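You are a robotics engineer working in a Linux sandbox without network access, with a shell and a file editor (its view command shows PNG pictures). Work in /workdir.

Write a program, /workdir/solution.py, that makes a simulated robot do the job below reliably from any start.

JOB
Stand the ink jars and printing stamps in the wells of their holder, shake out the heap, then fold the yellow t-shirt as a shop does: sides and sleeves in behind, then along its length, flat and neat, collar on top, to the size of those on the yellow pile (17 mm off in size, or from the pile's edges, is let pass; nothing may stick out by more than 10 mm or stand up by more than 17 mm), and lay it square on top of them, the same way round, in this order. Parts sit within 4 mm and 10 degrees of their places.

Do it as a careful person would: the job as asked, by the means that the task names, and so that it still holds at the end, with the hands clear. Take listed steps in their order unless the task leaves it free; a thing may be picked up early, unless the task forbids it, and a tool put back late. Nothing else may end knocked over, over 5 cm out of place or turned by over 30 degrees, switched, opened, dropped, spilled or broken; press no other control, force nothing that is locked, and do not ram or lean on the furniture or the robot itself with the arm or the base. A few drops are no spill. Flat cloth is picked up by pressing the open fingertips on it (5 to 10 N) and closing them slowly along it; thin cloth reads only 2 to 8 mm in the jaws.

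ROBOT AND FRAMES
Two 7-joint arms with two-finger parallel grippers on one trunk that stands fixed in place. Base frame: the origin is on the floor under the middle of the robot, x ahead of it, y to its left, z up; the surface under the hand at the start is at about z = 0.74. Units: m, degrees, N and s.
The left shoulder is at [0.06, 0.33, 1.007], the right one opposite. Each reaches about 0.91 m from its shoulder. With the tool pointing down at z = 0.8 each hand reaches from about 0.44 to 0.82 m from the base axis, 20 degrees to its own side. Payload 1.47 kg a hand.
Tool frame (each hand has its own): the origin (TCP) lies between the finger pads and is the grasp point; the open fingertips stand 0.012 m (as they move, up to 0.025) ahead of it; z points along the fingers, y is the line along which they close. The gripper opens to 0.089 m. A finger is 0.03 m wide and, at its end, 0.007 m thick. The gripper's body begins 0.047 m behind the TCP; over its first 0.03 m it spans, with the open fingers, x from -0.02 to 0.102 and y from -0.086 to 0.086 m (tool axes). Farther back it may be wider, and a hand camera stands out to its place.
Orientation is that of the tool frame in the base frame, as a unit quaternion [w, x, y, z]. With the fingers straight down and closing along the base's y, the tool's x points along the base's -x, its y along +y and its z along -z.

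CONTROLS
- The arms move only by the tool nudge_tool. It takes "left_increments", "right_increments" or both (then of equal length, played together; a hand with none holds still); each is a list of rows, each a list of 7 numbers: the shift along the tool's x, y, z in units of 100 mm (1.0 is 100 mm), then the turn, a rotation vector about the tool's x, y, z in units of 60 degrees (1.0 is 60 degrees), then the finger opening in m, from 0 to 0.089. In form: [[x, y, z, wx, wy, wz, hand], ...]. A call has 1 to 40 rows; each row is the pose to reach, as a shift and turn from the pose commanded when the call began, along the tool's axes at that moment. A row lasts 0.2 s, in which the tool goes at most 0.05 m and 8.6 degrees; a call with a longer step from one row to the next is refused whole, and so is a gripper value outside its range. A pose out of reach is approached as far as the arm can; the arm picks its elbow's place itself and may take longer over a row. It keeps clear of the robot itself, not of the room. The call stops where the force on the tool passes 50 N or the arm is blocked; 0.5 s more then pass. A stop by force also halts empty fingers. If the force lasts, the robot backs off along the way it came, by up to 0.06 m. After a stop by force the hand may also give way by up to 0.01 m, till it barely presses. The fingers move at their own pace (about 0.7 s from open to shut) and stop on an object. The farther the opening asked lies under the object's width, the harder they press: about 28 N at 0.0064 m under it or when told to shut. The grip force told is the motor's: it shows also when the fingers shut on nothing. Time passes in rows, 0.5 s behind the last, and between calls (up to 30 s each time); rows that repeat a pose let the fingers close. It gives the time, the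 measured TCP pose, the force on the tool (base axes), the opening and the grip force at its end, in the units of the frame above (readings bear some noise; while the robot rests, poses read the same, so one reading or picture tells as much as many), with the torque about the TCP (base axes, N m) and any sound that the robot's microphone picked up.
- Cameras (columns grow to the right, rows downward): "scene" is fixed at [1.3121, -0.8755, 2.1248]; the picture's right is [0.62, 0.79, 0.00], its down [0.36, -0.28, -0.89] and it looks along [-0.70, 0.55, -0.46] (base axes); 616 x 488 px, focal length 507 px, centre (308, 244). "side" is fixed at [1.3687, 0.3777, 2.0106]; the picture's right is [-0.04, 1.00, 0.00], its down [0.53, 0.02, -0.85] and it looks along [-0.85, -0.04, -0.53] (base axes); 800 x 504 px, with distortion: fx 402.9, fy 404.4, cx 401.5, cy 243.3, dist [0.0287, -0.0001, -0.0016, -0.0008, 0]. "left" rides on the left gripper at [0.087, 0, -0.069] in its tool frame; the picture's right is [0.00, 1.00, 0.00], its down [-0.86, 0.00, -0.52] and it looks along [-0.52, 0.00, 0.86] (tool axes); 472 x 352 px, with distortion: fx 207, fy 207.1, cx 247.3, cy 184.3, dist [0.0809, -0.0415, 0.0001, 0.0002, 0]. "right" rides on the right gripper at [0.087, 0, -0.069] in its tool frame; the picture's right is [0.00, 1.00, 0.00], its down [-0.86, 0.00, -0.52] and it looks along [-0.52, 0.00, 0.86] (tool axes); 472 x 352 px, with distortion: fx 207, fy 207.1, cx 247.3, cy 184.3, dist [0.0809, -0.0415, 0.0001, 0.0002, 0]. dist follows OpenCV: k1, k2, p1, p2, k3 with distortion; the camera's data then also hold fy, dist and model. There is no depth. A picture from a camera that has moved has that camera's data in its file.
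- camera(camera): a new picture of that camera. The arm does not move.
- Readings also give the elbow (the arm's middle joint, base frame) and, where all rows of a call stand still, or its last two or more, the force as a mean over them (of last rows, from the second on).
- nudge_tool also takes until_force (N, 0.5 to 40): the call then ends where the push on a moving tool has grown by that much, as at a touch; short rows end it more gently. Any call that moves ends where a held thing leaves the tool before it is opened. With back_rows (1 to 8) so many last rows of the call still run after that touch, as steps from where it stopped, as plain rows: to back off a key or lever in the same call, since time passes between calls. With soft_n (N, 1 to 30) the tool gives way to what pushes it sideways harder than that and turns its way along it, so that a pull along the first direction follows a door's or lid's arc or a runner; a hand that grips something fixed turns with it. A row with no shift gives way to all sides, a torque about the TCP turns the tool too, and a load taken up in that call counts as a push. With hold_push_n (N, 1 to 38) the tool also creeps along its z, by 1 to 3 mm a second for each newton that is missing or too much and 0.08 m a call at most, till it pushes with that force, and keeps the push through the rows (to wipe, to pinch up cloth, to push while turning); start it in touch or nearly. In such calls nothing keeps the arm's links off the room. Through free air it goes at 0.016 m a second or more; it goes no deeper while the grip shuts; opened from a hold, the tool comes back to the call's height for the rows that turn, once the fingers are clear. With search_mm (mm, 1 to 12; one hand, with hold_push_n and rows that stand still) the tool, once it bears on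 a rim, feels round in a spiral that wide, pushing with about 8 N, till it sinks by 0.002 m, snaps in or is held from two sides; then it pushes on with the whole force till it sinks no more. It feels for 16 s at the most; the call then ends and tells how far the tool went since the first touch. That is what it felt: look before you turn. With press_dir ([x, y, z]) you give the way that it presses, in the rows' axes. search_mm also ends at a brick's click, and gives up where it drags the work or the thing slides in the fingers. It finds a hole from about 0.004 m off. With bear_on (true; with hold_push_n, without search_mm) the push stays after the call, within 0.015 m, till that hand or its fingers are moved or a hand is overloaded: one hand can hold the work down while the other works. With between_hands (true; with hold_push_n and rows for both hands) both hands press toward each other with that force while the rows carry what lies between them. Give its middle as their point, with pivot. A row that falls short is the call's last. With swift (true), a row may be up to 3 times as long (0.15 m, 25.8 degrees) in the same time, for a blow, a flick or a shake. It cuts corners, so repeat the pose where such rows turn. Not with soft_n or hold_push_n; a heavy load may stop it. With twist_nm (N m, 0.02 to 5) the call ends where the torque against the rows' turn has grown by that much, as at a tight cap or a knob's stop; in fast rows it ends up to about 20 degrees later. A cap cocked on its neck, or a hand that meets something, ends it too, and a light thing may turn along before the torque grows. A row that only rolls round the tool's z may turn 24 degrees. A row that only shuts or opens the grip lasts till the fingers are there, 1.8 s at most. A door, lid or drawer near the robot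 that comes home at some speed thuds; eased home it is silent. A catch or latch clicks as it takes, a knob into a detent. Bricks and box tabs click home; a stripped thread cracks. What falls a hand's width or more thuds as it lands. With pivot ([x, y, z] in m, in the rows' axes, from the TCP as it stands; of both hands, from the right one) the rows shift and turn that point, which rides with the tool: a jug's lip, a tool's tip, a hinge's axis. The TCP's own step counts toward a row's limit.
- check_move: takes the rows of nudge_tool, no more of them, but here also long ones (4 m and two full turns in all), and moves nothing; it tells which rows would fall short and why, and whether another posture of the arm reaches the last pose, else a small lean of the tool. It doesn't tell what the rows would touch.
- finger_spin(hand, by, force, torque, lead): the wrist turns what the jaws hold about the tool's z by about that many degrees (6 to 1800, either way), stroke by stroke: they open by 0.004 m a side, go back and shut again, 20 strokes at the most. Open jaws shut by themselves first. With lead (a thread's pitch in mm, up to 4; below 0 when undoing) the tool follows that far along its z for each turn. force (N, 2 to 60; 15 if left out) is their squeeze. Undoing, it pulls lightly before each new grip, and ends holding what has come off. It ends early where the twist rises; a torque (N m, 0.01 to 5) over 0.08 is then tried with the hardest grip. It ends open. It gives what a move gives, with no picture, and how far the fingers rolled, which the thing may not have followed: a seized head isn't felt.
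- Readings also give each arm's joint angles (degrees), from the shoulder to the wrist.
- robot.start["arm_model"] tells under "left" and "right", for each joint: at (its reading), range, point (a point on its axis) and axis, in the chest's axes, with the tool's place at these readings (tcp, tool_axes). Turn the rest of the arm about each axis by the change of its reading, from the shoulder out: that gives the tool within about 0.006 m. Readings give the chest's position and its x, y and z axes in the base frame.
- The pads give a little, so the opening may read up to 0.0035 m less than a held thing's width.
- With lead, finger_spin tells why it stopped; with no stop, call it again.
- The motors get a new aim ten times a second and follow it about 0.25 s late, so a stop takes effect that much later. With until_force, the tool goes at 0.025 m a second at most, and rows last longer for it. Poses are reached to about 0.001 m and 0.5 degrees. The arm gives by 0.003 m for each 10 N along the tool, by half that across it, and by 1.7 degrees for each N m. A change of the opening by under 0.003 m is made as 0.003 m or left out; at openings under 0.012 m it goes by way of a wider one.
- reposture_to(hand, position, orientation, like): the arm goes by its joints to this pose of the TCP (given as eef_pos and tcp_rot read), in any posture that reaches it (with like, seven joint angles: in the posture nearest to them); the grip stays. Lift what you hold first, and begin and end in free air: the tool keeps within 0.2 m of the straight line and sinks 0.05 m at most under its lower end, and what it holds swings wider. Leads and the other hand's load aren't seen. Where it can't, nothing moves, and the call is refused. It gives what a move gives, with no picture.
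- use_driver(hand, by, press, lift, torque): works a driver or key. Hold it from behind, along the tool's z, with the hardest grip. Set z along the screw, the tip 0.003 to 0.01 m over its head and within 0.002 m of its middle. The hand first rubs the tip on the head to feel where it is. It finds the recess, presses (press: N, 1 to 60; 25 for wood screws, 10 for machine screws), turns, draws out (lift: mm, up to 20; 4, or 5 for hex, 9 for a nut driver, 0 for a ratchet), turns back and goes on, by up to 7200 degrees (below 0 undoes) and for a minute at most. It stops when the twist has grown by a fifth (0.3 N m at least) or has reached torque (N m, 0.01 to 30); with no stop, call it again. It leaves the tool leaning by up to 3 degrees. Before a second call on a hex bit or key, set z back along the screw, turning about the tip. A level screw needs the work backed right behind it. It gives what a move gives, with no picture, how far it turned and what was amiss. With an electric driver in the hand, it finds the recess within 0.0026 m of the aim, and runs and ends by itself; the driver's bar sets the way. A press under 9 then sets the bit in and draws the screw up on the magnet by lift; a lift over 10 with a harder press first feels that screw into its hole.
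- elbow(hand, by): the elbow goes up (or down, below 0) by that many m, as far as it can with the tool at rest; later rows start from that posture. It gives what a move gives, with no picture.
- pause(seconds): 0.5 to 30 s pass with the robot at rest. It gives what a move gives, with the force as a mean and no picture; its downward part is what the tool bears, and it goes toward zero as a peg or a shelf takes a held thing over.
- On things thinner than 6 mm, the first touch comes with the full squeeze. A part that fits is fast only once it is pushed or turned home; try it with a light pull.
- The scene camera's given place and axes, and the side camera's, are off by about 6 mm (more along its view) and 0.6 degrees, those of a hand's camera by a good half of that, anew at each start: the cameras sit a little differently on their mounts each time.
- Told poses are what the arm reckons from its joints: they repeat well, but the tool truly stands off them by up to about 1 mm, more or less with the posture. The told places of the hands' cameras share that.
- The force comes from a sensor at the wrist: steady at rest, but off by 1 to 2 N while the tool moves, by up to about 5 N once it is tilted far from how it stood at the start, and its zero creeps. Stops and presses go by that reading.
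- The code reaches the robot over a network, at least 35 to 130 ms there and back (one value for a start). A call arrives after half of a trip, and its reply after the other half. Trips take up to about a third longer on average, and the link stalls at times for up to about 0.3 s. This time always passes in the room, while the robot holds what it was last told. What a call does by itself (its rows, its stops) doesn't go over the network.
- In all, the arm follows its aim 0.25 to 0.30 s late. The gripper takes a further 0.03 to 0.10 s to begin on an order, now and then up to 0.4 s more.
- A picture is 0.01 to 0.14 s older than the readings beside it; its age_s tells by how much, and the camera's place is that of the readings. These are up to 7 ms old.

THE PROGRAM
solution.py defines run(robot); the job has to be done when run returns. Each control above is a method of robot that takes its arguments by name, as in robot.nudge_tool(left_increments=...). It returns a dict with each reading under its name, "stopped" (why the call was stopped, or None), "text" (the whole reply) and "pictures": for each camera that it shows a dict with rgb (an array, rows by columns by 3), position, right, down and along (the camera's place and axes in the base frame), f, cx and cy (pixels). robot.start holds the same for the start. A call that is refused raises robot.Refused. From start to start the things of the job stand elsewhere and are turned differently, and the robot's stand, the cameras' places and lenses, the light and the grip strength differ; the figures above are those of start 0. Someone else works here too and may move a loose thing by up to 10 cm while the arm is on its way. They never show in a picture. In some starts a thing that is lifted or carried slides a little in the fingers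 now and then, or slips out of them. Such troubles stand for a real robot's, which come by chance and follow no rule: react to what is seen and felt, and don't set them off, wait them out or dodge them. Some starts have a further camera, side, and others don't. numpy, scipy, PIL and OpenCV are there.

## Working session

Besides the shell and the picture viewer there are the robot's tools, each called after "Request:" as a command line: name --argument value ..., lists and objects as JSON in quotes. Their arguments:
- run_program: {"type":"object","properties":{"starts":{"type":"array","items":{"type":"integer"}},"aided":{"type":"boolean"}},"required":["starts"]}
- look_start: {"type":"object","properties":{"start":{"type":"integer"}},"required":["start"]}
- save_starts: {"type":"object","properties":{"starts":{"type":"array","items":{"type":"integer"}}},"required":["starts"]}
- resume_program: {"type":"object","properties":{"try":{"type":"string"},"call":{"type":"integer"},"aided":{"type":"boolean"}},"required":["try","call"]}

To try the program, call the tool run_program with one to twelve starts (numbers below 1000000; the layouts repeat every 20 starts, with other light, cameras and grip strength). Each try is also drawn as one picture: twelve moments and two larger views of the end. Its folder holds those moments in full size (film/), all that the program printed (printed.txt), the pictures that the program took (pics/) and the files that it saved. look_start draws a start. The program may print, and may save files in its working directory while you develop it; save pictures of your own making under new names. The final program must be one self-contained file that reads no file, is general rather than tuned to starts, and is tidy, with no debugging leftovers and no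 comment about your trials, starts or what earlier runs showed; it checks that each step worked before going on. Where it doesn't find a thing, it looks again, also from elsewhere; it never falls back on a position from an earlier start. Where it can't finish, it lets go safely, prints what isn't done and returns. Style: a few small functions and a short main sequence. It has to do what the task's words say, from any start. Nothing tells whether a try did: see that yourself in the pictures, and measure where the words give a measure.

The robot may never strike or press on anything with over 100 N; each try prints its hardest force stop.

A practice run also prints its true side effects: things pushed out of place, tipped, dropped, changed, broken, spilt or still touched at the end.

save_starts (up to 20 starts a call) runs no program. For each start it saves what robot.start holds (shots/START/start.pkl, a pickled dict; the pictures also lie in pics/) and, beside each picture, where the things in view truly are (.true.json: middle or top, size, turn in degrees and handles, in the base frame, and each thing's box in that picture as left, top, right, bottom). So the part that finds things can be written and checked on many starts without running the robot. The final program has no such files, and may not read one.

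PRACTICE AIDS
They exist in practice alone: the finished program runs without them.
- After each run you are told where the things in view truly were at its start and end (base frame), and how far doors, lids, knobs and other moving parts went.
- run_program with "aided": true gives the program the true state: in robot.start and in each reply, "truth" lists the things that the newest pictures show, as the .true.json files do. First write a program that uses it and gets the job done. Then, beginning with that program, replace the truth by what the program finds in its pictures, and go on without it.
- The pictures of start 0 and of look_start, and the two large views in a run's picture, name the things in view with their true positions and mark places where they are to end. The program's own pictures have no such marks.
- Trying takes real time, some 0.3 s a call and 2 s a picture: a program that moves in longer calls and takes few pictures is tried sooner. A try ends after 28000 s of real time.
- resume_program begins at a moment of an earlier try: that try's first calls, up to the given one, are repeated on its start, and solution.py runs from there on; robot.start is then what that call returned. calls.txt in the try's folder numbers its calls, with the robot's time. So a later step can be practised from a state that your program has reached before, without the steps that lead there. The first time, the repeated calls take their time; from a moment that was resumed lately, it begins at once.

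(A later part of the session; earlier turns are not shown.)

View /workdir/v/a.png

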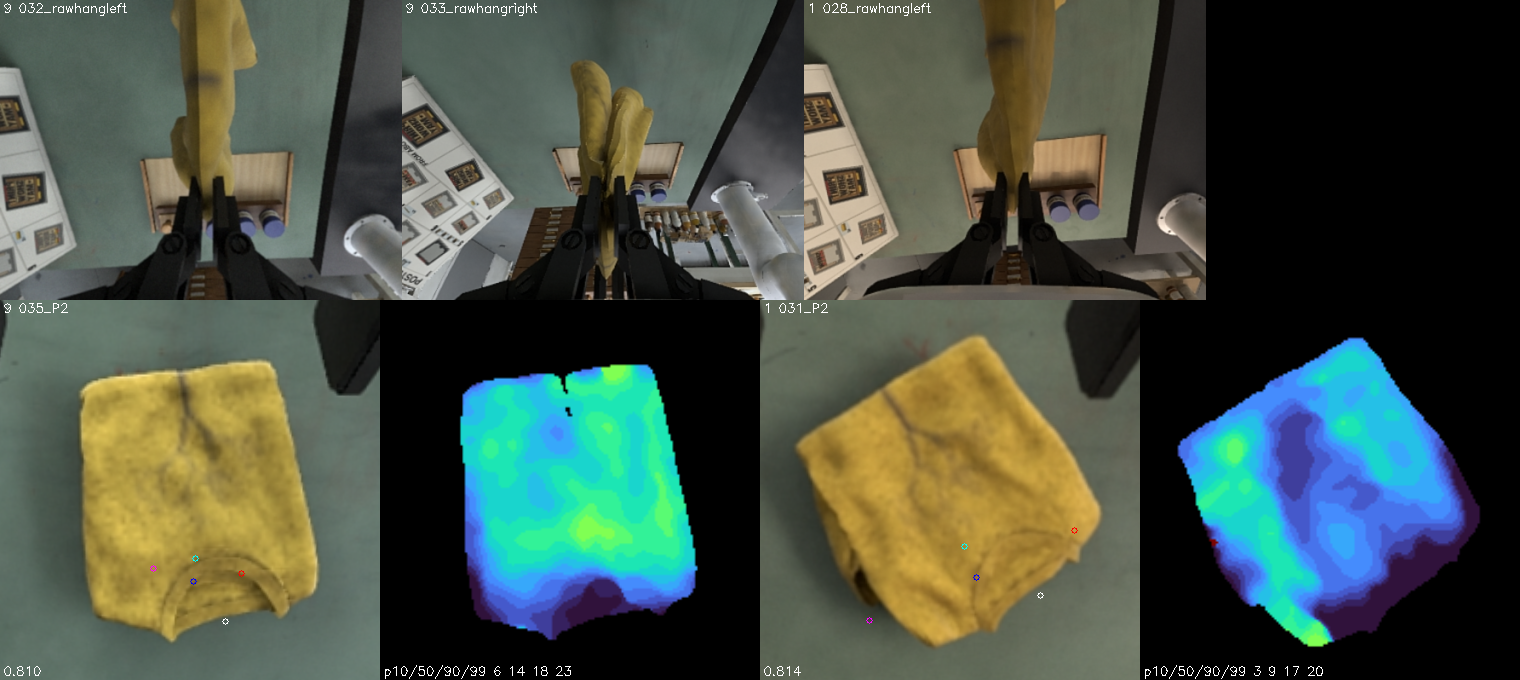

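```bash
cd /workdir/dev; wc -l *.py; cat f1_motion.py f2_seeing.py
```

```text
   174 base.py
   167 c1_motion.py
   109 c2_vision.py
   203 c3_cloth.py
    70 c4_pile.py
    68 c5_parts.py
    68 d0_dev.py
    33 e1.py
    15 e10.py
    29 e11.py
   134 e2.py
    82 e3.py
    63 e4.py
    63 e5.py
    18 e6.py
    28 e7.py
    49 e8.py
    31 e9.py
     4 ed.py
   197 f1_motion.py
   128 f2_seeing.py
   174 f3_parts.py
   122 f4_cloth.py
   143 f5_shirt.py
   132 f6_pile.py
    40 kin.py
     3 load.py
    30 m2.py
    27 m3.py
    15 m4.py
    31 m5.py
    15 meas.py
     5 mk.py
    74 mock.py
    13 mont.py
   138 old_c3_007.py
    28 omont.py
    14 seatlog.py
    44 sheet.py
    17 t1.py
    21 t2.py
    13 t3.py
    11 t4.py
    22 t5.py
    15 t6.py
    19 t7.py
  2899 total
"""Seats the ink jars and stamps, shakes out and folds the yellow t-shirt, and lays it on the pile."""
import cv2
import numpy as np
from scipy.ndimage import gaussian_filter1d, map_coordinates
from scipy.optimize import least_squares, minimize
from scipy.spatial.transform import Rotation
from scipy.stats import theilslopes

TABLE = 0.74
OPEN = 0.089
HANDS = ("left", "right")
SIDE = {"left": 1, "right": -1}
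SHOULDER = {"left": np.array([0.06, 0.33, 1.007]), "right": np.array([0.06, -0.33, 1.007])}
PARKED = {"left": np.array([0.36, 0.4, 1.0]), "right": np.array([0.42, -0.45, 1.0])}


class Trouble(Exception):
    """A step did not go as planned."""


# ---------------------------------------------------------------- geometry

def unit(v):
    return np.asarray(v, float) / np.linalg.norm(v)


def ray(degrees):
    return np.array([np.cos(np.radians(degrees)), np.sin(np.radians(degrees))])


def heading(v):
    return float(np.degrees(np.arctan2(v[1], v[0])))


def wrap(angle, span=360):
    return (angle + span / 2) % span - span / 2


def at(xy, z):
    return np.array([xy[0], xy[1], z], float)


class Frame:
    """Flat coordinates on the table: v runs along a heading, u to the left of it."""

    def __init__(self, origin, course):
        self.origin, self.course = np.asarray(origin, float), course
        self.along, self.left = ray(course), ray(course + 90)

    def xy(self, u, v):
        return self.origin + np.multiply.outer(u, self.left) + np.multiply.outer(v, self.along)

    def uv(self, points):
        return (points - self.origin) @ self.left, (points - self.origin) @ self.along


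def outward(hand, point):
    """Heading from the hand's shoulder to a point."""
    return heading(np.asarray(point)[:2] - SHOULDER[hand][:2])


def nearest_yaw(hand, point, yaw, span=360):
    """The yaw, give or take whole spans, that is farthest from the wrist's end stops."""
    return outward(hand, point) + wrap(yaw - outward(hand, point), span)


# ---------------------------------------------------------------- motion
# A hand's pose is a dict: tip (the lowest point of the fingers, under their middle), yaw (the
# heading of its camera side), lean (degrees by which the fingers swing along x and y) and grip.

def tool_rotation(yaw, lean):
    return Rotation.from_rotvec([lean[1], -lean[0], 0], degrees=True) * Rotation.from_euler("xz", [180, yaw], degrees=True)


def tip_offset(rotation, grip):
    """From the TCP to the tip."""
    axes = rotation.as_matrix()
    length = np.sqrt(0.055 ** 2 - max(grip / 2 - 0.009, 0) ** 2) - 0.03
    return axes[:, 2] * length - [0, 0, 0.013 * abs(axes[2, 0]) + (grip / 2 + 0.005) * abs(axes[2, 1])]


def lean_to_reach(hand, tip, lean=(0, 0), favoured=(0, 0)):
    """The wanted lean, with as much added outwards or inwards (or towards a favoured way) as the arm needs to reach the tip."""
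    leans = np.asarray(lean) + np.outer(np.arange(0, 70, 0.25), [1, -1]).reshape(-1, 1) * unit(ray(outward(hand, tip)) + favoured)
    tilt = np.radians(np.linalg.norm(leans, axis=1, keepdims=True))
    fingers = np.hstack([np.radians(leans) * np.sinc(tilt / np.pi), -np.cos(tilt)])
    wrist = tip - 0.271 * fingers - SHOULDER[hand]
    span = np.hypot((wrist * fingers).sum(1), np.linalg.norm(np.cross(wrist, fingers), axis=1) - 0.076)
    return leans[np.argmin(np.abs(span - span.clip(0.17, 0.632)))]


class Arms:
    def __init__(self, robot):
        self.robot = robot
        self.state = robot.start
        self.grip = {hand: self.felt_grip(hand) for hand in HANDS}
        self.camera_shift = {hand: np.zeros(3) for hand in HANDS}

    def felt_grip(self, hand):
        return 0.0 if self.state[hand + "_grip_force"] > 5 else min(OPEN, self.gap(hand))

    def gap(self, hand):
        return self.state[hand + "_finger_gap"]

    def force(self, hand):
        return np.array(self.state[hand + "_ft_force"], float)

    def tcp(self, hand):
        return np.array(self.state[hand + "_eef_pos"], float), Rotation.from_quat(np.roll(self.state[hand + "_tcp_rot"], -1))

    def pose(self, hand):
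        position, rotation = self.tcp(hand)
        fingers = rotation.apply([0, 0, 1])
        lean = ray(heading(fingers)) * np.degrees(np.arctan2(np.hypot(*fingers[:2]), -fingers[2]))
        yaw = heading((rotation.inv() * tool_rotation(0, lean)).apply([1, 0, 0]))
        wound = outward(hand, position) + SIDE[hand] * self.state[hand + "_joint angles"][6]
        return dict(tip=position + tip_offset(rotation, self.grip[hand]), yaw=wound + wrap(yaw - wound), lean=lean, grip=self.grip[hand])

    def plan(self, legs, step, turn):
        """Rows of (TCP, rotation, grip) for each hand. A leg maps hands to the parts of their poses that change."""
        now = {hand: self.pose(hand) for leg in legs for hand in leg if hand in HANDS}
        rows = {hand: [] for hand in now}
        for leg in legs:
            goal = {hand: {key: np.asarray(value, float) for key, value in {**now[hand], **leg.get(hand, {})}.items()} for hand in now}

            def between(hand, share):
                tip, yaw, lean, grip = (now[hand][key] + share * (goal[hand][key] - now[hand][key]) for key in ("tip", "yaw", "lean", "grip"))
                rotation = tool_rotation(np.clip(yaw, outward(hand, tip) - 146, outward(hand, tip) + 146), lean_to_reach(hand, tip, lean))
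                return tip - tip_offset(rotation, grip), rotation, float(np.clip(grip, 0, OPEN))

            shares = np.linspace(0, 1, 13)
            cost = np.full(12, leg.get("rows", 1) / 12.01)
            for hand in now:
                path = [between(hand, share) for share in shares]
                cost = np.maximum(cost, [max(np.linalg.norm(b[0] - a[0]) / leg.get("step", step), np.degrees((a[1].inv() * b[1]).magnitude()) / turn)
                                         for a, b in zip(path, path[1:])])
            total = np.append(0, np.cumsum(cost))
            for share in np.interp(np.linspace(0, total[-1], int(np.ceil(total[-1])) + 1)[1:], total, shares):
                for hand in now:
                    rows[hand].append(between(hand, share))
            now = goal
        return rows

    def send(self, rows, **options):
        """Plays the rows; each call's rows count from where the tools then are, and long steps are split."""
        limit = 3 if options.get("swift") else 1
        while any(rows.values()):
            start = {hand: self.tcp(hand) for hand in rows}
            last, tables = dict(start), {hand: [] for hand in rows}
            while all(rows.values()) and all(len(table) < 40 for table in tables.values()):
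                size = max(max(np.linalg.norm(rows[hand][0][0] - last[hand][0]) / 0.049, np.degrees((last[hand][1].inv() * rows[hand][0][1]).magnitude()) / 8.4) for hand in rows)
                share = 1 / np.ceil(max(size / limit, 1))
                for hand, (origin, axes) in start.items():
                    (position, rotation), (goal, turned, grip) = last[hand][:2], rows[hand].pop(0) if share == 1 else rows[hand][0]
                    last[hand] = position + share * (goal - position), rotation * Rotation.from_rotvec(share * (rotation.inv() * turned).as_rotvec()), grip
                    tables[hand].append([*axes.inv().apply(last[hand][0] - origin) * 10, *(axes.inv() * last[hand][1]).as_rotvec(degrees=True) / 60, grip])
            self.state = self.robot.nudge_tool(**{hand + "_increments": np.array(table).tolist() for hand, table in tables.items()}, **options)
            stopped = self.state["stopped"]
            short = any(np.linalg.norm(self.tcp(hand)[0] - last[hand][0]) > 0.012 for hand in rows)
            for hand in rows:
                self.grip[hand] = last[hand][2] if not (stopped or short) else self.felt_grip(hand)
            if stopped and "until_force" in options and "changed by" in stopped:
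                return True
            if stopped or short:
                raise Trouble(stopped or "an arm fell short of its goal")
        return False

    def go(self, hand, tip, yaw, lean=(0, 0), shoulder=20):
        """Takes the empty hand through free air to a pose, with its elbow up and a little outwards."""
        rotation = tool_rotation(yaw, lean_to_reach(hand, np.asarray(tip, float), lean))
        inward = -SIDE[hand] * outward(hand, tip)
        posture = [inward - 25, shoulder, 25, 120, -10, 50, wrap(SIDE[hand] * yaw + inward)]
        try:
            self.state = self.robot.reposture_to(hand=hand, position=(tip - tip_offset(rotation, self.grip[hand])).tolist(),
                                                 orientation=np.roll(rotation.as_quat(), 1).tolist(), like=posture)
        except self.robot.Refused as refusal:
            raise Trouble(f"the {hand} arm found no way: {refusal}")

    def move(self, *legs, step=0.044, turn=7.5, **options):
        return self.send(self.plan(legs, step, turn), **options)

    def rise(self, height):
        """The leg that takes the hands up to that height, if they are lower. The left one leans away from under the right arm."""
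        tips = {hand: self.pose(hand)["tip"] for hand in HANDS}
        leg = {hand: dict(tip=at(tip, height)) for hand, tip in tips.items() if tip[2] < height}
        if "left" in leg and tips["left"][1] < -0.1:
            leg["left"]["lean"] = 28 * ray(outward("left", tips["left"]))
        return leg

    def park(self, hand):
        if np.linalg.norm(self.pose(hand)["tip"] - PARKED[hand]) > 0.02:
            self.go(hand, PARKED[hand], 0, shoulder=-20)

    def picture(self, hand):
        picture = dict(self.robot.camera(camera=hand)["pictures"][hand])
        picture["position"] = picture["position"] + self.tcp(hand)[1].apply(self.camera_shift[hand])
        return picture

# ---------------------------------------------------------------- seeing

CORNER, CELL, CELLS = np.array([0.1, -0.95]), 0.002, (420, 680)


def project(picture, points):
    """Pixels (column, row) of points in the base frame."""
    offset = np.asarray(points, float) - picture["position"]
    depth = np.maximum(offset @ picture["along"], 1e-3)
    x, y = offset @ picture["right"] / depth, offset @ picture["down"] / depth
    k1, k2, p1, p2, k3 = picture.get("dist", np.zeros(5))
    r2 = np.minimum(x * x + y * y, 2.4)
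    radial = 1 + k1 * r2 + k2 * r2 ** 2 + k3 * r2 ** 3
    return np.stack([picture["cx"] + picture["f"] * (x * radial + 2 * p1 * x * y + p2 * (r2 + 2 * x * x)),
                     picture["cy"] + picture.get("fy", picture["f"]) * (y * radial + p1 * (r2 + 2 * y * y) + 2 * p2 * x * y)], -1)


def colours(picture, xy, z):
    """What the picture shows at a grid of places on the level plane at height z."""
    pixels = project(picture, np.dstack([xy, np.full(xy.shape[:2], z)])).astype(np.float32)
    return cv2.remap(picture["rgb"].astype(np.float32), pixels, None, cv2.INTER_LINEAR)


def square(centre, half, cell=CELL):
    size = round(half / cell)
    return centre + cell * (np.indices((2 * size + 1,) * 2).transpose(1, 2, 0) - size)


def colour(picture, xy, z, half=0.006):
    return np.median(colours(picture, square(xy, half), z), (0, 1)) + 1


class Patch:
    """A yellow patch as seen from above."""

    def __init__(self, mask):
        mask = mask.astype(np.uint8)
        rim = max(cv2.findContours(mask, cv2.RETR_EXTERNAL, cv2.CHAIN_APPROX_NONE)[0], key=len)
        cv2.drawContours(mask, [rim], 0, 1, -1)
        self.rim = (CORNER + CELL * rim[:, 0, ::-1]).astype(np.float32)
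        self.points = CORNER + CELL * np.argwhere(mask)
        self.centre = self.points.mean(0)
        inside, outside = (cv2.distanceTransform(m, cv2.DIST_L2, 5) for m in (mask, 1 - mask))
        self.field = cv2.GaussianBlur(np.where(mask, 0.5 - inside, outside - 0.5).astype(np.float32), (0, 0), 1) * CELL

    def distance(self, points):
        """How far the points lie outside the patch."""
        return map_coordinates(self.field, ((np.atleast_2d(points) - CORNER) / CELL).T, order=1, mode="nearest")

    def sides(self, frame, rows):
        """The least and the greatest u in each of these rows of the frame."""
        u, v = frame.uv(self.points)
        return np.array([(u[abs(v - row) < 0.003].min(initial=1), u[abs(v - row) < 0.003].max(initial=-1)) for row in rows]).T

    def ends(self, frame, columns):
        """The least and the greatest v in each of these columns of the frame."""
        return self.sides(Frame(frame.origin, frame.course - 90), -np.asarray(columns))


def yellow_patches(picture, z):
    view = colours(picture, CORNER + CELL * np.indices(CELLS).transpose(1, 2, 0), z)
    red, green, blue = cv2.GaussianBlur(view, (0, 0), 0.8).transpose(2, 0, 1)
    yellow = (red - blue > 0.42 * red + 4) & (green > 0.55 * red) & (green - blue > 0.35 * green)
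    if yellow.any():
        yellow &= red - blue > 0.42 * np.median((red - blue)[yellow])
    count, labels, stats, _ = cv2.connectedComponentsWithStats(cv2.morphologyEx(yellow.astype(np.uint8), cv2.MORPH_OPEN, np.ones((3, 3))))
    return [Patch(labels == k) for k in range(1, count) if stats[k, 4] * CELL ** 2 > 0.012]


# Rigid things are found by their edges. An outline has rows of (v, u, z, heading of the edge's normal).

def ring(v, radius, z, count=36):
    return np.array([[*([v, 0] + radius * ray(angle)), z, angle] for angle in np.arange(count) * 360 / count])


def box(v0, v1, half, z):
    corners = np.array([(v0, -half), (v1, -half), (v1, half), (v0, half)])
    return np.array([[*point, z, heading(b - a) - 90] for a, b in zip(corners, np.roll(corners, -1, 0))
                     for point in np.linspace(a, b, int(np.linalg.norm(b - a) / 0.004))[1:-1]])


def edge_field(picture, xy, z):
    """For each place of a grid, the edge there as a complex number: twice its normal's heading, and its strength up to 1."""
    view = cv2.GaussianBlur(np.log(colours(picture, xy, z) + 10), (0, 0), 0.35)
    field = (((np.gradient(view, axis=0) + 1j * np.gradient(view, axis=1)) / CELL) ** 2).sum(2)
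    return field / np.sqrt(abs(field) + 1) / (np.sqrt(abs(field)) + 60)


def search(picture, outline, centre, half, turns, count=1):
    """The frames near the centre in which the outline fits the picture best, with their scores."""
    xy = square(centre, half)
    fields = {z: np.fft.fft2(edge_field(picture, xy, z)) for z in set(outline[:, 2])}
    scores = []
    for turn in turns:
        total = 0
        for z, field in fields.items():
            rows = outline[outline[:, 2] == z]
            kernel = np.zeros(field.shape, complex)
            np.add.at(kernel, tuple(np.round(Frame((0, 0), turn).xy(rows[:, 1], rows[:, 0]) / CELL).astype(int).T), np.exp(2j * np.radians(rows[:, 3] + turn)))
            total = total + field * np.fft.fft2(kernel).conj()
        scores.append(np.fft.ifft2(total).real / len(outline))
    best, turn = np.max(scores, 0), np.argmax(scores, 0)
    found = []
    for _ in range(count):
        peak = np.unravel_index(best.argmax(), best.shape)
        found.append((Frame(xy[peak], turns[turn[peak]]), best[peak]))
        best[np.linalg.norm(xy - xy[peak], axis=2) < 0.03] = -1
    return found


def refine(picture, outline, frame, free_height=False):
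    """Moves the outline onto the sharpest edges: its frame, and by how much it had to be raised."""
    image = cv2.GaussianBlur(np.log(picture["rgb"].astype(np.float32) + 10), (0, 0), 0.7)
    sides = outline[:, :2] + np.multiply.outer([-0.0008, 0.0008], ray(outline[:, 3]).T)

    def moved(change):
        return Frame(frame.origin + change[:2] / 1000, frame.course + change[2]), change[3:].sum() / 1000

    def misfit(change):
        there, raised = moved(change)
        pixels = project(picture, np.dstack([there.xy(sides[..., 1], sides[..., 0]), np.tile(outline[:, 2] + raised, (2, 1))]))
        step = np.linalg.norm([np.diff(map_coordinates(image[..., k], pixels.T[::-1], order=1, mode="nearest"))[:, 0] for k in range(3)], axis=0)
        return -np.mean(step / (step + 0.2))

    size = 4 if free_height else 3
    start = min((np.array([x, y, 0, 0][:size], float) for x in range(-3, 4) for y in range(-3, 4)), key=misfit)
    return moved(minimize(misfit, start, method="Nelder-Mead", options=dict(initial_simplex=start + np.eye(size + 1, size) * 1.5, xatol=0.05, fatol=1e-4)).x)
```

```bash
cd /workdir/dev; cat f3_parts.py f4_cloth.py
```

```text
# ---------------------------------------------------------------- jars and stamps

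WELLS = {"jar": (-0.1157, -0.0543, 0.0072), "stamp": (0.0662, 0.12)}
HOLDER = np.vstack([box(-0.1487, 0.04, 0.0328, 0.769), box(0.04, 0.149, 0.0328, 0.762), *(ring(v, 0.023, 0.769) for v in WELLS["jar"]),
                    *(box(v - 0.0212, v + 0.0212, 0.0212, 0.762) for v in WELLS["stamp"])])
OUTLINE = {"jar": ring(0, 0.0228, 0.8), "stamp": np.vstack([box(-0.0205, 0.0205, 0.0205, 0.761), ring(0, 0.0115, 0.784, 24)])}
TURNS = {"jar": [0], "stamp": range(0, 90, 6)}
GRIP_WIDTH = {"jar": 0.045, "stamp": 0.0236}
GRIP_HEIGHT = {"jar": 0.783, "stamp": 0.771}
RIM = {"jar": 0.023, "stamp": 0.017}
WELL = {"jar": ring(0, 0.023, 0.769), "stamp": box(-0.0212, 0.0212, 0.0212, 0.762)}
HELD_STAMP = np.array([row for z, back in ((0.75, 0.02), (0.763, 0.003)) for row in box(-0.0205, 0.0205, 0.0205, z) if row[0] > back])


def look_left(arms, xy, yaw):
    arms.go("left", at(xy - 0.063 * ray(yaw), 0.93), yaw, 15 * ray(yaw), shoulder=0)
    return arms.picture("left")


def holder_in(picture, guess, free_height=False):
    """The holder's frame near a guess, and by how much it seems too high."""
    fits = search(picture, HOLDER, guess.origin, 0.28, guess.course + np.arange(-24, 25, 3), 4)
    frame, score = max(fits, key=lambda fit: fit[1] - np.linalg.norm(fit[0].origin - guess.origin))
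    if score < 0.22:
        raise Trouble("the holder is not to be seen")
    return refine(picture, HOLDER, frame, free_height)


def find_holder(arms):
    for xy in np.array([(0.45, 0.18), (0.6, 0.18), (0.35, 0.05)]):
        (frame, score), = search(look_left(arms, xy, 90), HOLDER, xy, 0.3, range(-180, 180, 4))
        if score > 0.44:
            return frame
    raise Trouble("the holder is not to be seen")


def calibrate(arms, holder):
    """Sees the holder from opposite sides, which tells where it truly is, and so how each hand's camera sits."""
    def correct(hand, seen, raised):
        arms.camera_shift[hand] += arms.tcp(hand)[1].inv().apply(at(holder.origin - seen.origin, -raised))

    (first, _), (second, raised) = (holder_in(look_left(arms, holder.origin, yaw), holder, True) for yaw in (90, -90))
    holder = Frame((first.origin + second.origin) / 2, first.course)
    correct("left", second, raised)
    arms.park("left")
    yaw = outward("right", holder.origin)
    arms.go("right", at(holder.origin - 0.1 * ray(yaw), 1.06), yaw, 40 * ray(yaw), shoulder=0)
    correct("right", *holder_in(arms.picture("right"), holder, True))
    arms.park("right")
    return holder


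def looks_like(picture, kind, frame):
    """Jars have blue lids; stamps have a wooden knob that is redder than their block."""
    if kind == "jar":
        red, green, blue = colour(picture, frame.origin, 0.805, 0.01)
        return blue > 1.35 * green
    knob = colour(picture, frame.origin, 0.78)
    block = np.median([colour(picture, frame.xy(u, v), 0.76, 0.002) for u in (-0.015, 0.015) for v in (-0.015, 0.015)], 0)
    return knob[0] > 1.4 * knob[2] and knob[1] > 0.9 * block[1] and knob[0] / knob[2] > block[0] / block[2]


def is_filled(picture, holder, kind, v):
    if kind == "jar":
        return looks_like(picture, kind, Frame(holder.xy(0, v), 0))
    rim = np.median([colour(picture, holder.xy(u, v), 0.762, 0.002) for u in (-0.027, 0.027)], 0)
    return colour(picture, holder.xy(0, v), 0.786)[1] > 0.96 * rim[1]


def loose_parts(picture, holder, kind, centre, half=0.26):
    parts = []
    for frame, score in search(picture, OUTLINE[kind], centre, half, TURNS[kind], 9):
        u, v = holder.uv(frame.origin)
        if score > 0.345 and (abs(u) > 0.045 or abs(v) > 0.16) and looks_like(picture, kind, frame):
            parts.append(refine(picture, OUTLINE[kind], frame)[0])
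    return parts


def free_yaw(xy, course, reach, others):
    """The yaw nearest to the course at which the fingers, that far apart, stay clear of the other parts."""
    def room(yaw):
        fingers = Frame(xy, yaw).xy(np.repeat([-reach, reach], 3), np.tile([-0.015, 0, 0.015], 2))
        return min([0.03] + [np.linalg.norm(fingers - other, axis=1).min() for other in others])

    return max(course + np.array([0, 20, -20, 45, -45, 70, -70, 90]), key=room)


def see_well(arms, kind, well, yaw):
    """Sees the well from the very place where the hand is going to fill it."""
    arms.go("left", at(well.origin, 0.87), yaw)
    arms.move(dict(left=dict(tip=at(well.origin, 0.825), grip=OPEN)))
    seen = refine(arms.picture("left"), WELL[kind], well)[0]
    arms.move(arms.rise(0.865))
    return Frame(seen.origin, well.course)


def take_part(arms, kind, part, yaw):
    arms.go("left", at(part.origin, 0.87), yaw)
    arms.move(dict(left=dict(tip=at(part.origin, 0.815), grip=GRIP_WIDTH[kind] + 0.024)))
    if arms.move(dict(left=dict(tip=at(part.origin, GRIP_HEIGHT[kind]))), until_force=6):
        raise Trouble(f"the fingers met something beside the {kind}")
    arms.move(dict(left=dict(grip=0)), {})
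    if abs(arms.gap("left") - GRIP_WIDTH[kind]) > 0.004:
        raise Trouble(f"the {kind} is not in the fingers")


def aim_stamp(arms, well):
    """Sees how the stamp sits in the fingers: the hand's place and yaw that put it right over the well."""
    tip, yaw = (arms.pose("left")[key] for key in ("tip", "yaw"))
    guess = Frame(tip[:2], yaw + wrap(well.course - yaw, 90))
    seen = refine(arms.picture("left"), HELD_STAMP + [0, 0, tip[2] - GRIP_HEIGHT["stamp"], 0], guess)[0]
    return tip[:2] + well.origin - seen.origin, yaw + guess.course - seen.course


def lower_into(arms, kind, place, yaw):
    """Feels for the way past the rim, going where the rim pushes, and lowers the held part to the floor of the well."""
    rim, floor = GRIP_HEIGHT[kind] + RIM[kind], GRIP_HEIGHT[kind] + 0.006
    for attempt in range(6):
        arms.move(dict(left=dict(tip=at(place, rim + 0.005), yaw=yaw), rows=2), {}, step=0.02)
        rest = arms.force("left")
        arms.move(dict(left=dict(tip=at(place, rim - 0.002)), rows=3))
        push = arms.force("left") - rest
        if push[2] < 2.5:
            arms.move(dict(left=dict(tip=at(place, floor - 0.002))), until_force=5)
            if arms.pose("left")["tip"][2] < floor + 0.0035:
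                return True
        place = place + (0.001 * unit(push[:2]) if np.linalg.norm(push[:2]) > 0.7 else 0.0006 * (attempt + 2) * ray(137 * attempt))
    return False


def seat(arms, kind, part, well, others):
    """Puts a part in its well, or back where it stood if it does not go in."""
    yaw = nearest_yaw("left", part.origin, free_yaw(part.origin, well.course, GRIP_WIDTH[kind] / 2 + 0.02, others), 180)
    turned = yaw + (wrap(well.course - yaw, 180) if kind == "jar" else wrap(well.course - part.course, 90))
    well = see_well(arms, kind, well, turned)
    take_part(arms, kind, part, yaw)
    path = np.linspace(part.origin, well.origin, 20)
    low = GRIP_HEIGHT[kind]
    high = low + (0.07 if any(np.linalg.norm(path - other, axis=1).min() < 0.05 for other in others) else 0.035)
    arms.move(dict(left=dict(tip=at(part.origin, high))), dict(left=dict(tip=at(well.origin, high), yaw=turned)),
              dict(left=dict(tip=at(well.origin, low + 0.035))), step=0.03)
    if not lower_into(arms, kind, *(aim_stamp(arms, well) if kind == "stamp" else (well.origin, turned))):
        arms.move(dict(left=dict(tip=at(well.origin, high))), dict(left=dict(tip=at(part.origin, high), yaw=yaw)), step=0.03)
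        arms.move(dict(left=dict(tip=at(part.origin, low - 0.002))), until_force=5)


def open_and_rise(arms):
    arms.move(dict(left=dict(grip=min(OPEN, arms.gap("left") + 0.016)), rows=3), arms.rise(0.88))


def seat_parts(arms, holder):
    """Fills one well after the other, looking anew before each."""
    misses = 0
    for _ in range(16):
        centre = holder.xy(*[(-0.058, 0), (-0.058, 0), (-0.12, 0.1), (-0.12, -0.1)][misses % 4])
        picture = look_left(arms, centre, (90, -90)[misses % 2])
        holder = holder_in(picture, holder)[0]
        wells = [(kind, holder.xy(0, v), is_filled(picture, holder, kind, v)) for kind in WELLS for v in WELLS[kind]]
        if all(filled for kind, well, filled in wells):
            return
        loose = {kind: loose_parts(picture, holder, kind, centre) for kind in WELLS}
        jobs = [(kind, part, well) for kind, well, filled in wells if not filled for part in loose[kind]]
        if not jobs:
            misses += 1
            continue
        kind, part, well = min(jobs, key=lambda job: np.linalg.norm(job[1].origin - job[2]))
        others = [other.origin for parts in loose.values() for other in parts if other is not part] + [well for kind, well, filled in wells if filled]
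        try:
            seat(arms, kind, part, Frame(well, holder.course), others)
        except Trouble:
            misses += 1
        open_and_rise(arms)
    raise Trouble("a well of the holder is still empty")

# ---------------------------------------------------------------- handling cloth

LEFTWARD = np.array([-0.5, 1])


def look(arms, xy, height):
    """A picture from above, by the right hand's camera."""
    arms.move(arms.rise(0.88), dict(right=dict(grip=OPEN)))
    arms.park("left")
    arms.go("right", at(np.subtract(xy, [0.04, 0]), height), 0, (25, 0), shoulder=-20)
    return arms.picture("right")


def see_yellow(arms, xy, height, z=TABLE + 0.005):
    """A picture and the yellow patch in it that is nearest to a place. Looks again from elsewhere if there is none."""
    for shift in ([0, 0], [0, 0.15], [0, -0.15]):
        picture = look(arms, np.add(xy, shift), height)
        patches = [patch for patch in yellow_patches(picture, z) if np.linalg.norm(patch.centre - xy) < 0.28]
        if patches:
            return picture, min(patches, key=lambda patch: np.linalg.norm(patch.centre - xy))
    raise Trouble("the yellow cloth is not to be seen")


def share_out(grips):
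    """Gives each of two grips (place, direction) to the hand on its side."""
    return dict(zip(HANDS, sorted(grips, key=lambda grip: -grip[0] @ LEFTWARD)))


def across(frame):
    """The direction from the right hand to the left when they stand side by side in the frame."""
    return frame.left * np.sign(frame.left @ LEFTWARD)


def turn_to(frame, left, right):
    """By how much two hands have to turn about their middle to stand side by side in the frame, without crossing."""
    return wrap(heading(across(frame)) - 100) - wrap(heading(left - right) - 100)


def pinch(arms, grips, span, meet=0.0, turn=0.0, base=TABLE, leans=None, yaw=None):
    """Presses the open fingertips on the cloth and closes them slowly along it.

    grips: hand -> (place of one fingertip, direction to the other); they meet that share of the span from the first.
    turn: by how much the hands are going to turn afterwards."""
    leans = {hand: (leans or {}).get(hand, (0, 0)) for hand in grips}

    def over(z):
        return {hand: dict(tip=at(place + out * span / 2, z), lean=leans[hand], grip=span) for hand, (place, out) in grips.items()}

    for hand, (place, out) in reversed(grips.items()):
        arms.go(hand, over(0.88)[hand]["tip"], nearest_yaw(hand, place, heading(out) + 90 + turn / 2, 180) - turn / 2 if yaw is None else yaw, leans[hand])
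    arms.move(over(base + 0.04))
    rest = {hand: arms.force(hand)[2] for hand in grips}
    arms.move(over(base + 0.002), step=0.012)
    for _ in range(8):
        missing = {hand: 7 - arms.force(hand)[2] + rest[hand] for hand in grips}
        if max(map(abs, missing.values())) < 2:
            break
        arms.move({hand: dict(tip=arms.pose(hand)["tip"] - [0, 0, 0.00045 * missing[hand]]) for hand in grips})
    tips = {hand: arms.pose(hand)["tip"] for hand in grips}

    def closed(gap, grip):
        return {hand: dict(tip=tips[hand] + at(out * (span - gap) * (meet - 0.5), 0), grip=grip) for hand, (place, out) in grips.items()}

    arms.move({**closed(0.013, 0.013), "rows": int((span - 0.013) / 0.006)}, closed(0.005, 0), {})
    check_hold(arms)


def check_hold(arms):
    if min(arms.gap(hand) for hand in HANDS) < 0.001:
        raise Trouble("a hand holds no cloth")


def let_go(arms, ways, sweep):
    """Opens, and brushes the pinched edges flat. ways: hand -> the direction in which its edge is to fall."""
    tips = {hand: arms.pose(hand)["tip"] for hand in ways}

    def leg(shift, lift):
        return {hand: dict(tip=tips[hand] + at(way * shift, lift), grip=0.03) for hand, way in ways.items()}

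    arms.move({**leg(0.011, 0), "rows": 2}, {**leg(0.011 + sweep, 0.001), "step": 0.015}, leg(0.012 + sweep, 0.03))
    arms.move(arms.rise(0.88))


def apart(arms):
    return float(np.linalg.norm(arms.pose("left")["tip"] - arms.pose("right")["tip"]))


def abreast(middle, line, width):
    """The leg that sets the hands side by side along a line, leaning apart when they are close."""
    splay = np.clip((0.26 - width) * 120, 0, 14) * line
    return {hand: dict(tip=middle + at(SIDE[hand] * line * width / 2, 0), lean=-SIDE[hand] * splay) for hand in HANDS}


def pair(frame, v, z, width):
    return abreast(at(frame.xy(0, v), z), across(frame), width)


def lift(arms, frame, v, z, width):
    """Takes both hands up to their places in the frame, turning them about their middle."""
    poses = {hand: arms.pose(hand) for hand in HANDS}
    left, right = (poses[hand]["tip"] for hand in HANDS)
    start, goal, turn = (left + right) / 2, at(frame.xy(0, v), z), turn_to(frame, left, right)
    legs = []
    for share in np.linspace(0, 1, 13):
        middle = start + np.array([share, share, min(0.15 + 1.5 * share, 1)]) * (goal - start)
        leg = abreast(middle, ray(heading(left - right) + share * turn), apart(arms) + share * (width - apart(arms)))
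        legs.append({hand: dict(leg[hand], yaw=poses[hand]["yaw"] + share * turn) for hand in HANDS})
    arms.move(*legs)
    check_hold(arms)


def lay(arms, frame, hang, width):
    """The cloth hangs that far from both hands: draws it out flat, until they are at the frame's origin."""
    arms.move(pair(frame, hang - 0.01 + DRAG, TABLE + hang + 0.02, width), {"rows": 3}, pair(frame, hang - 0.04, TABLE + hang - 0.04, width),
              pair(frame, 0.045, TABLE + 0.035, width), pair(frame, 0, TABLE + 0.009, width - 0.002), step=0.036)
    check_hold(arms)


def draw_taut(arms, frame, v, z, widest):
    arms.move(pair(frame, v, z, widest), step=0.006, until_force=TAUT)
    return apart(arms) - 0.003
```

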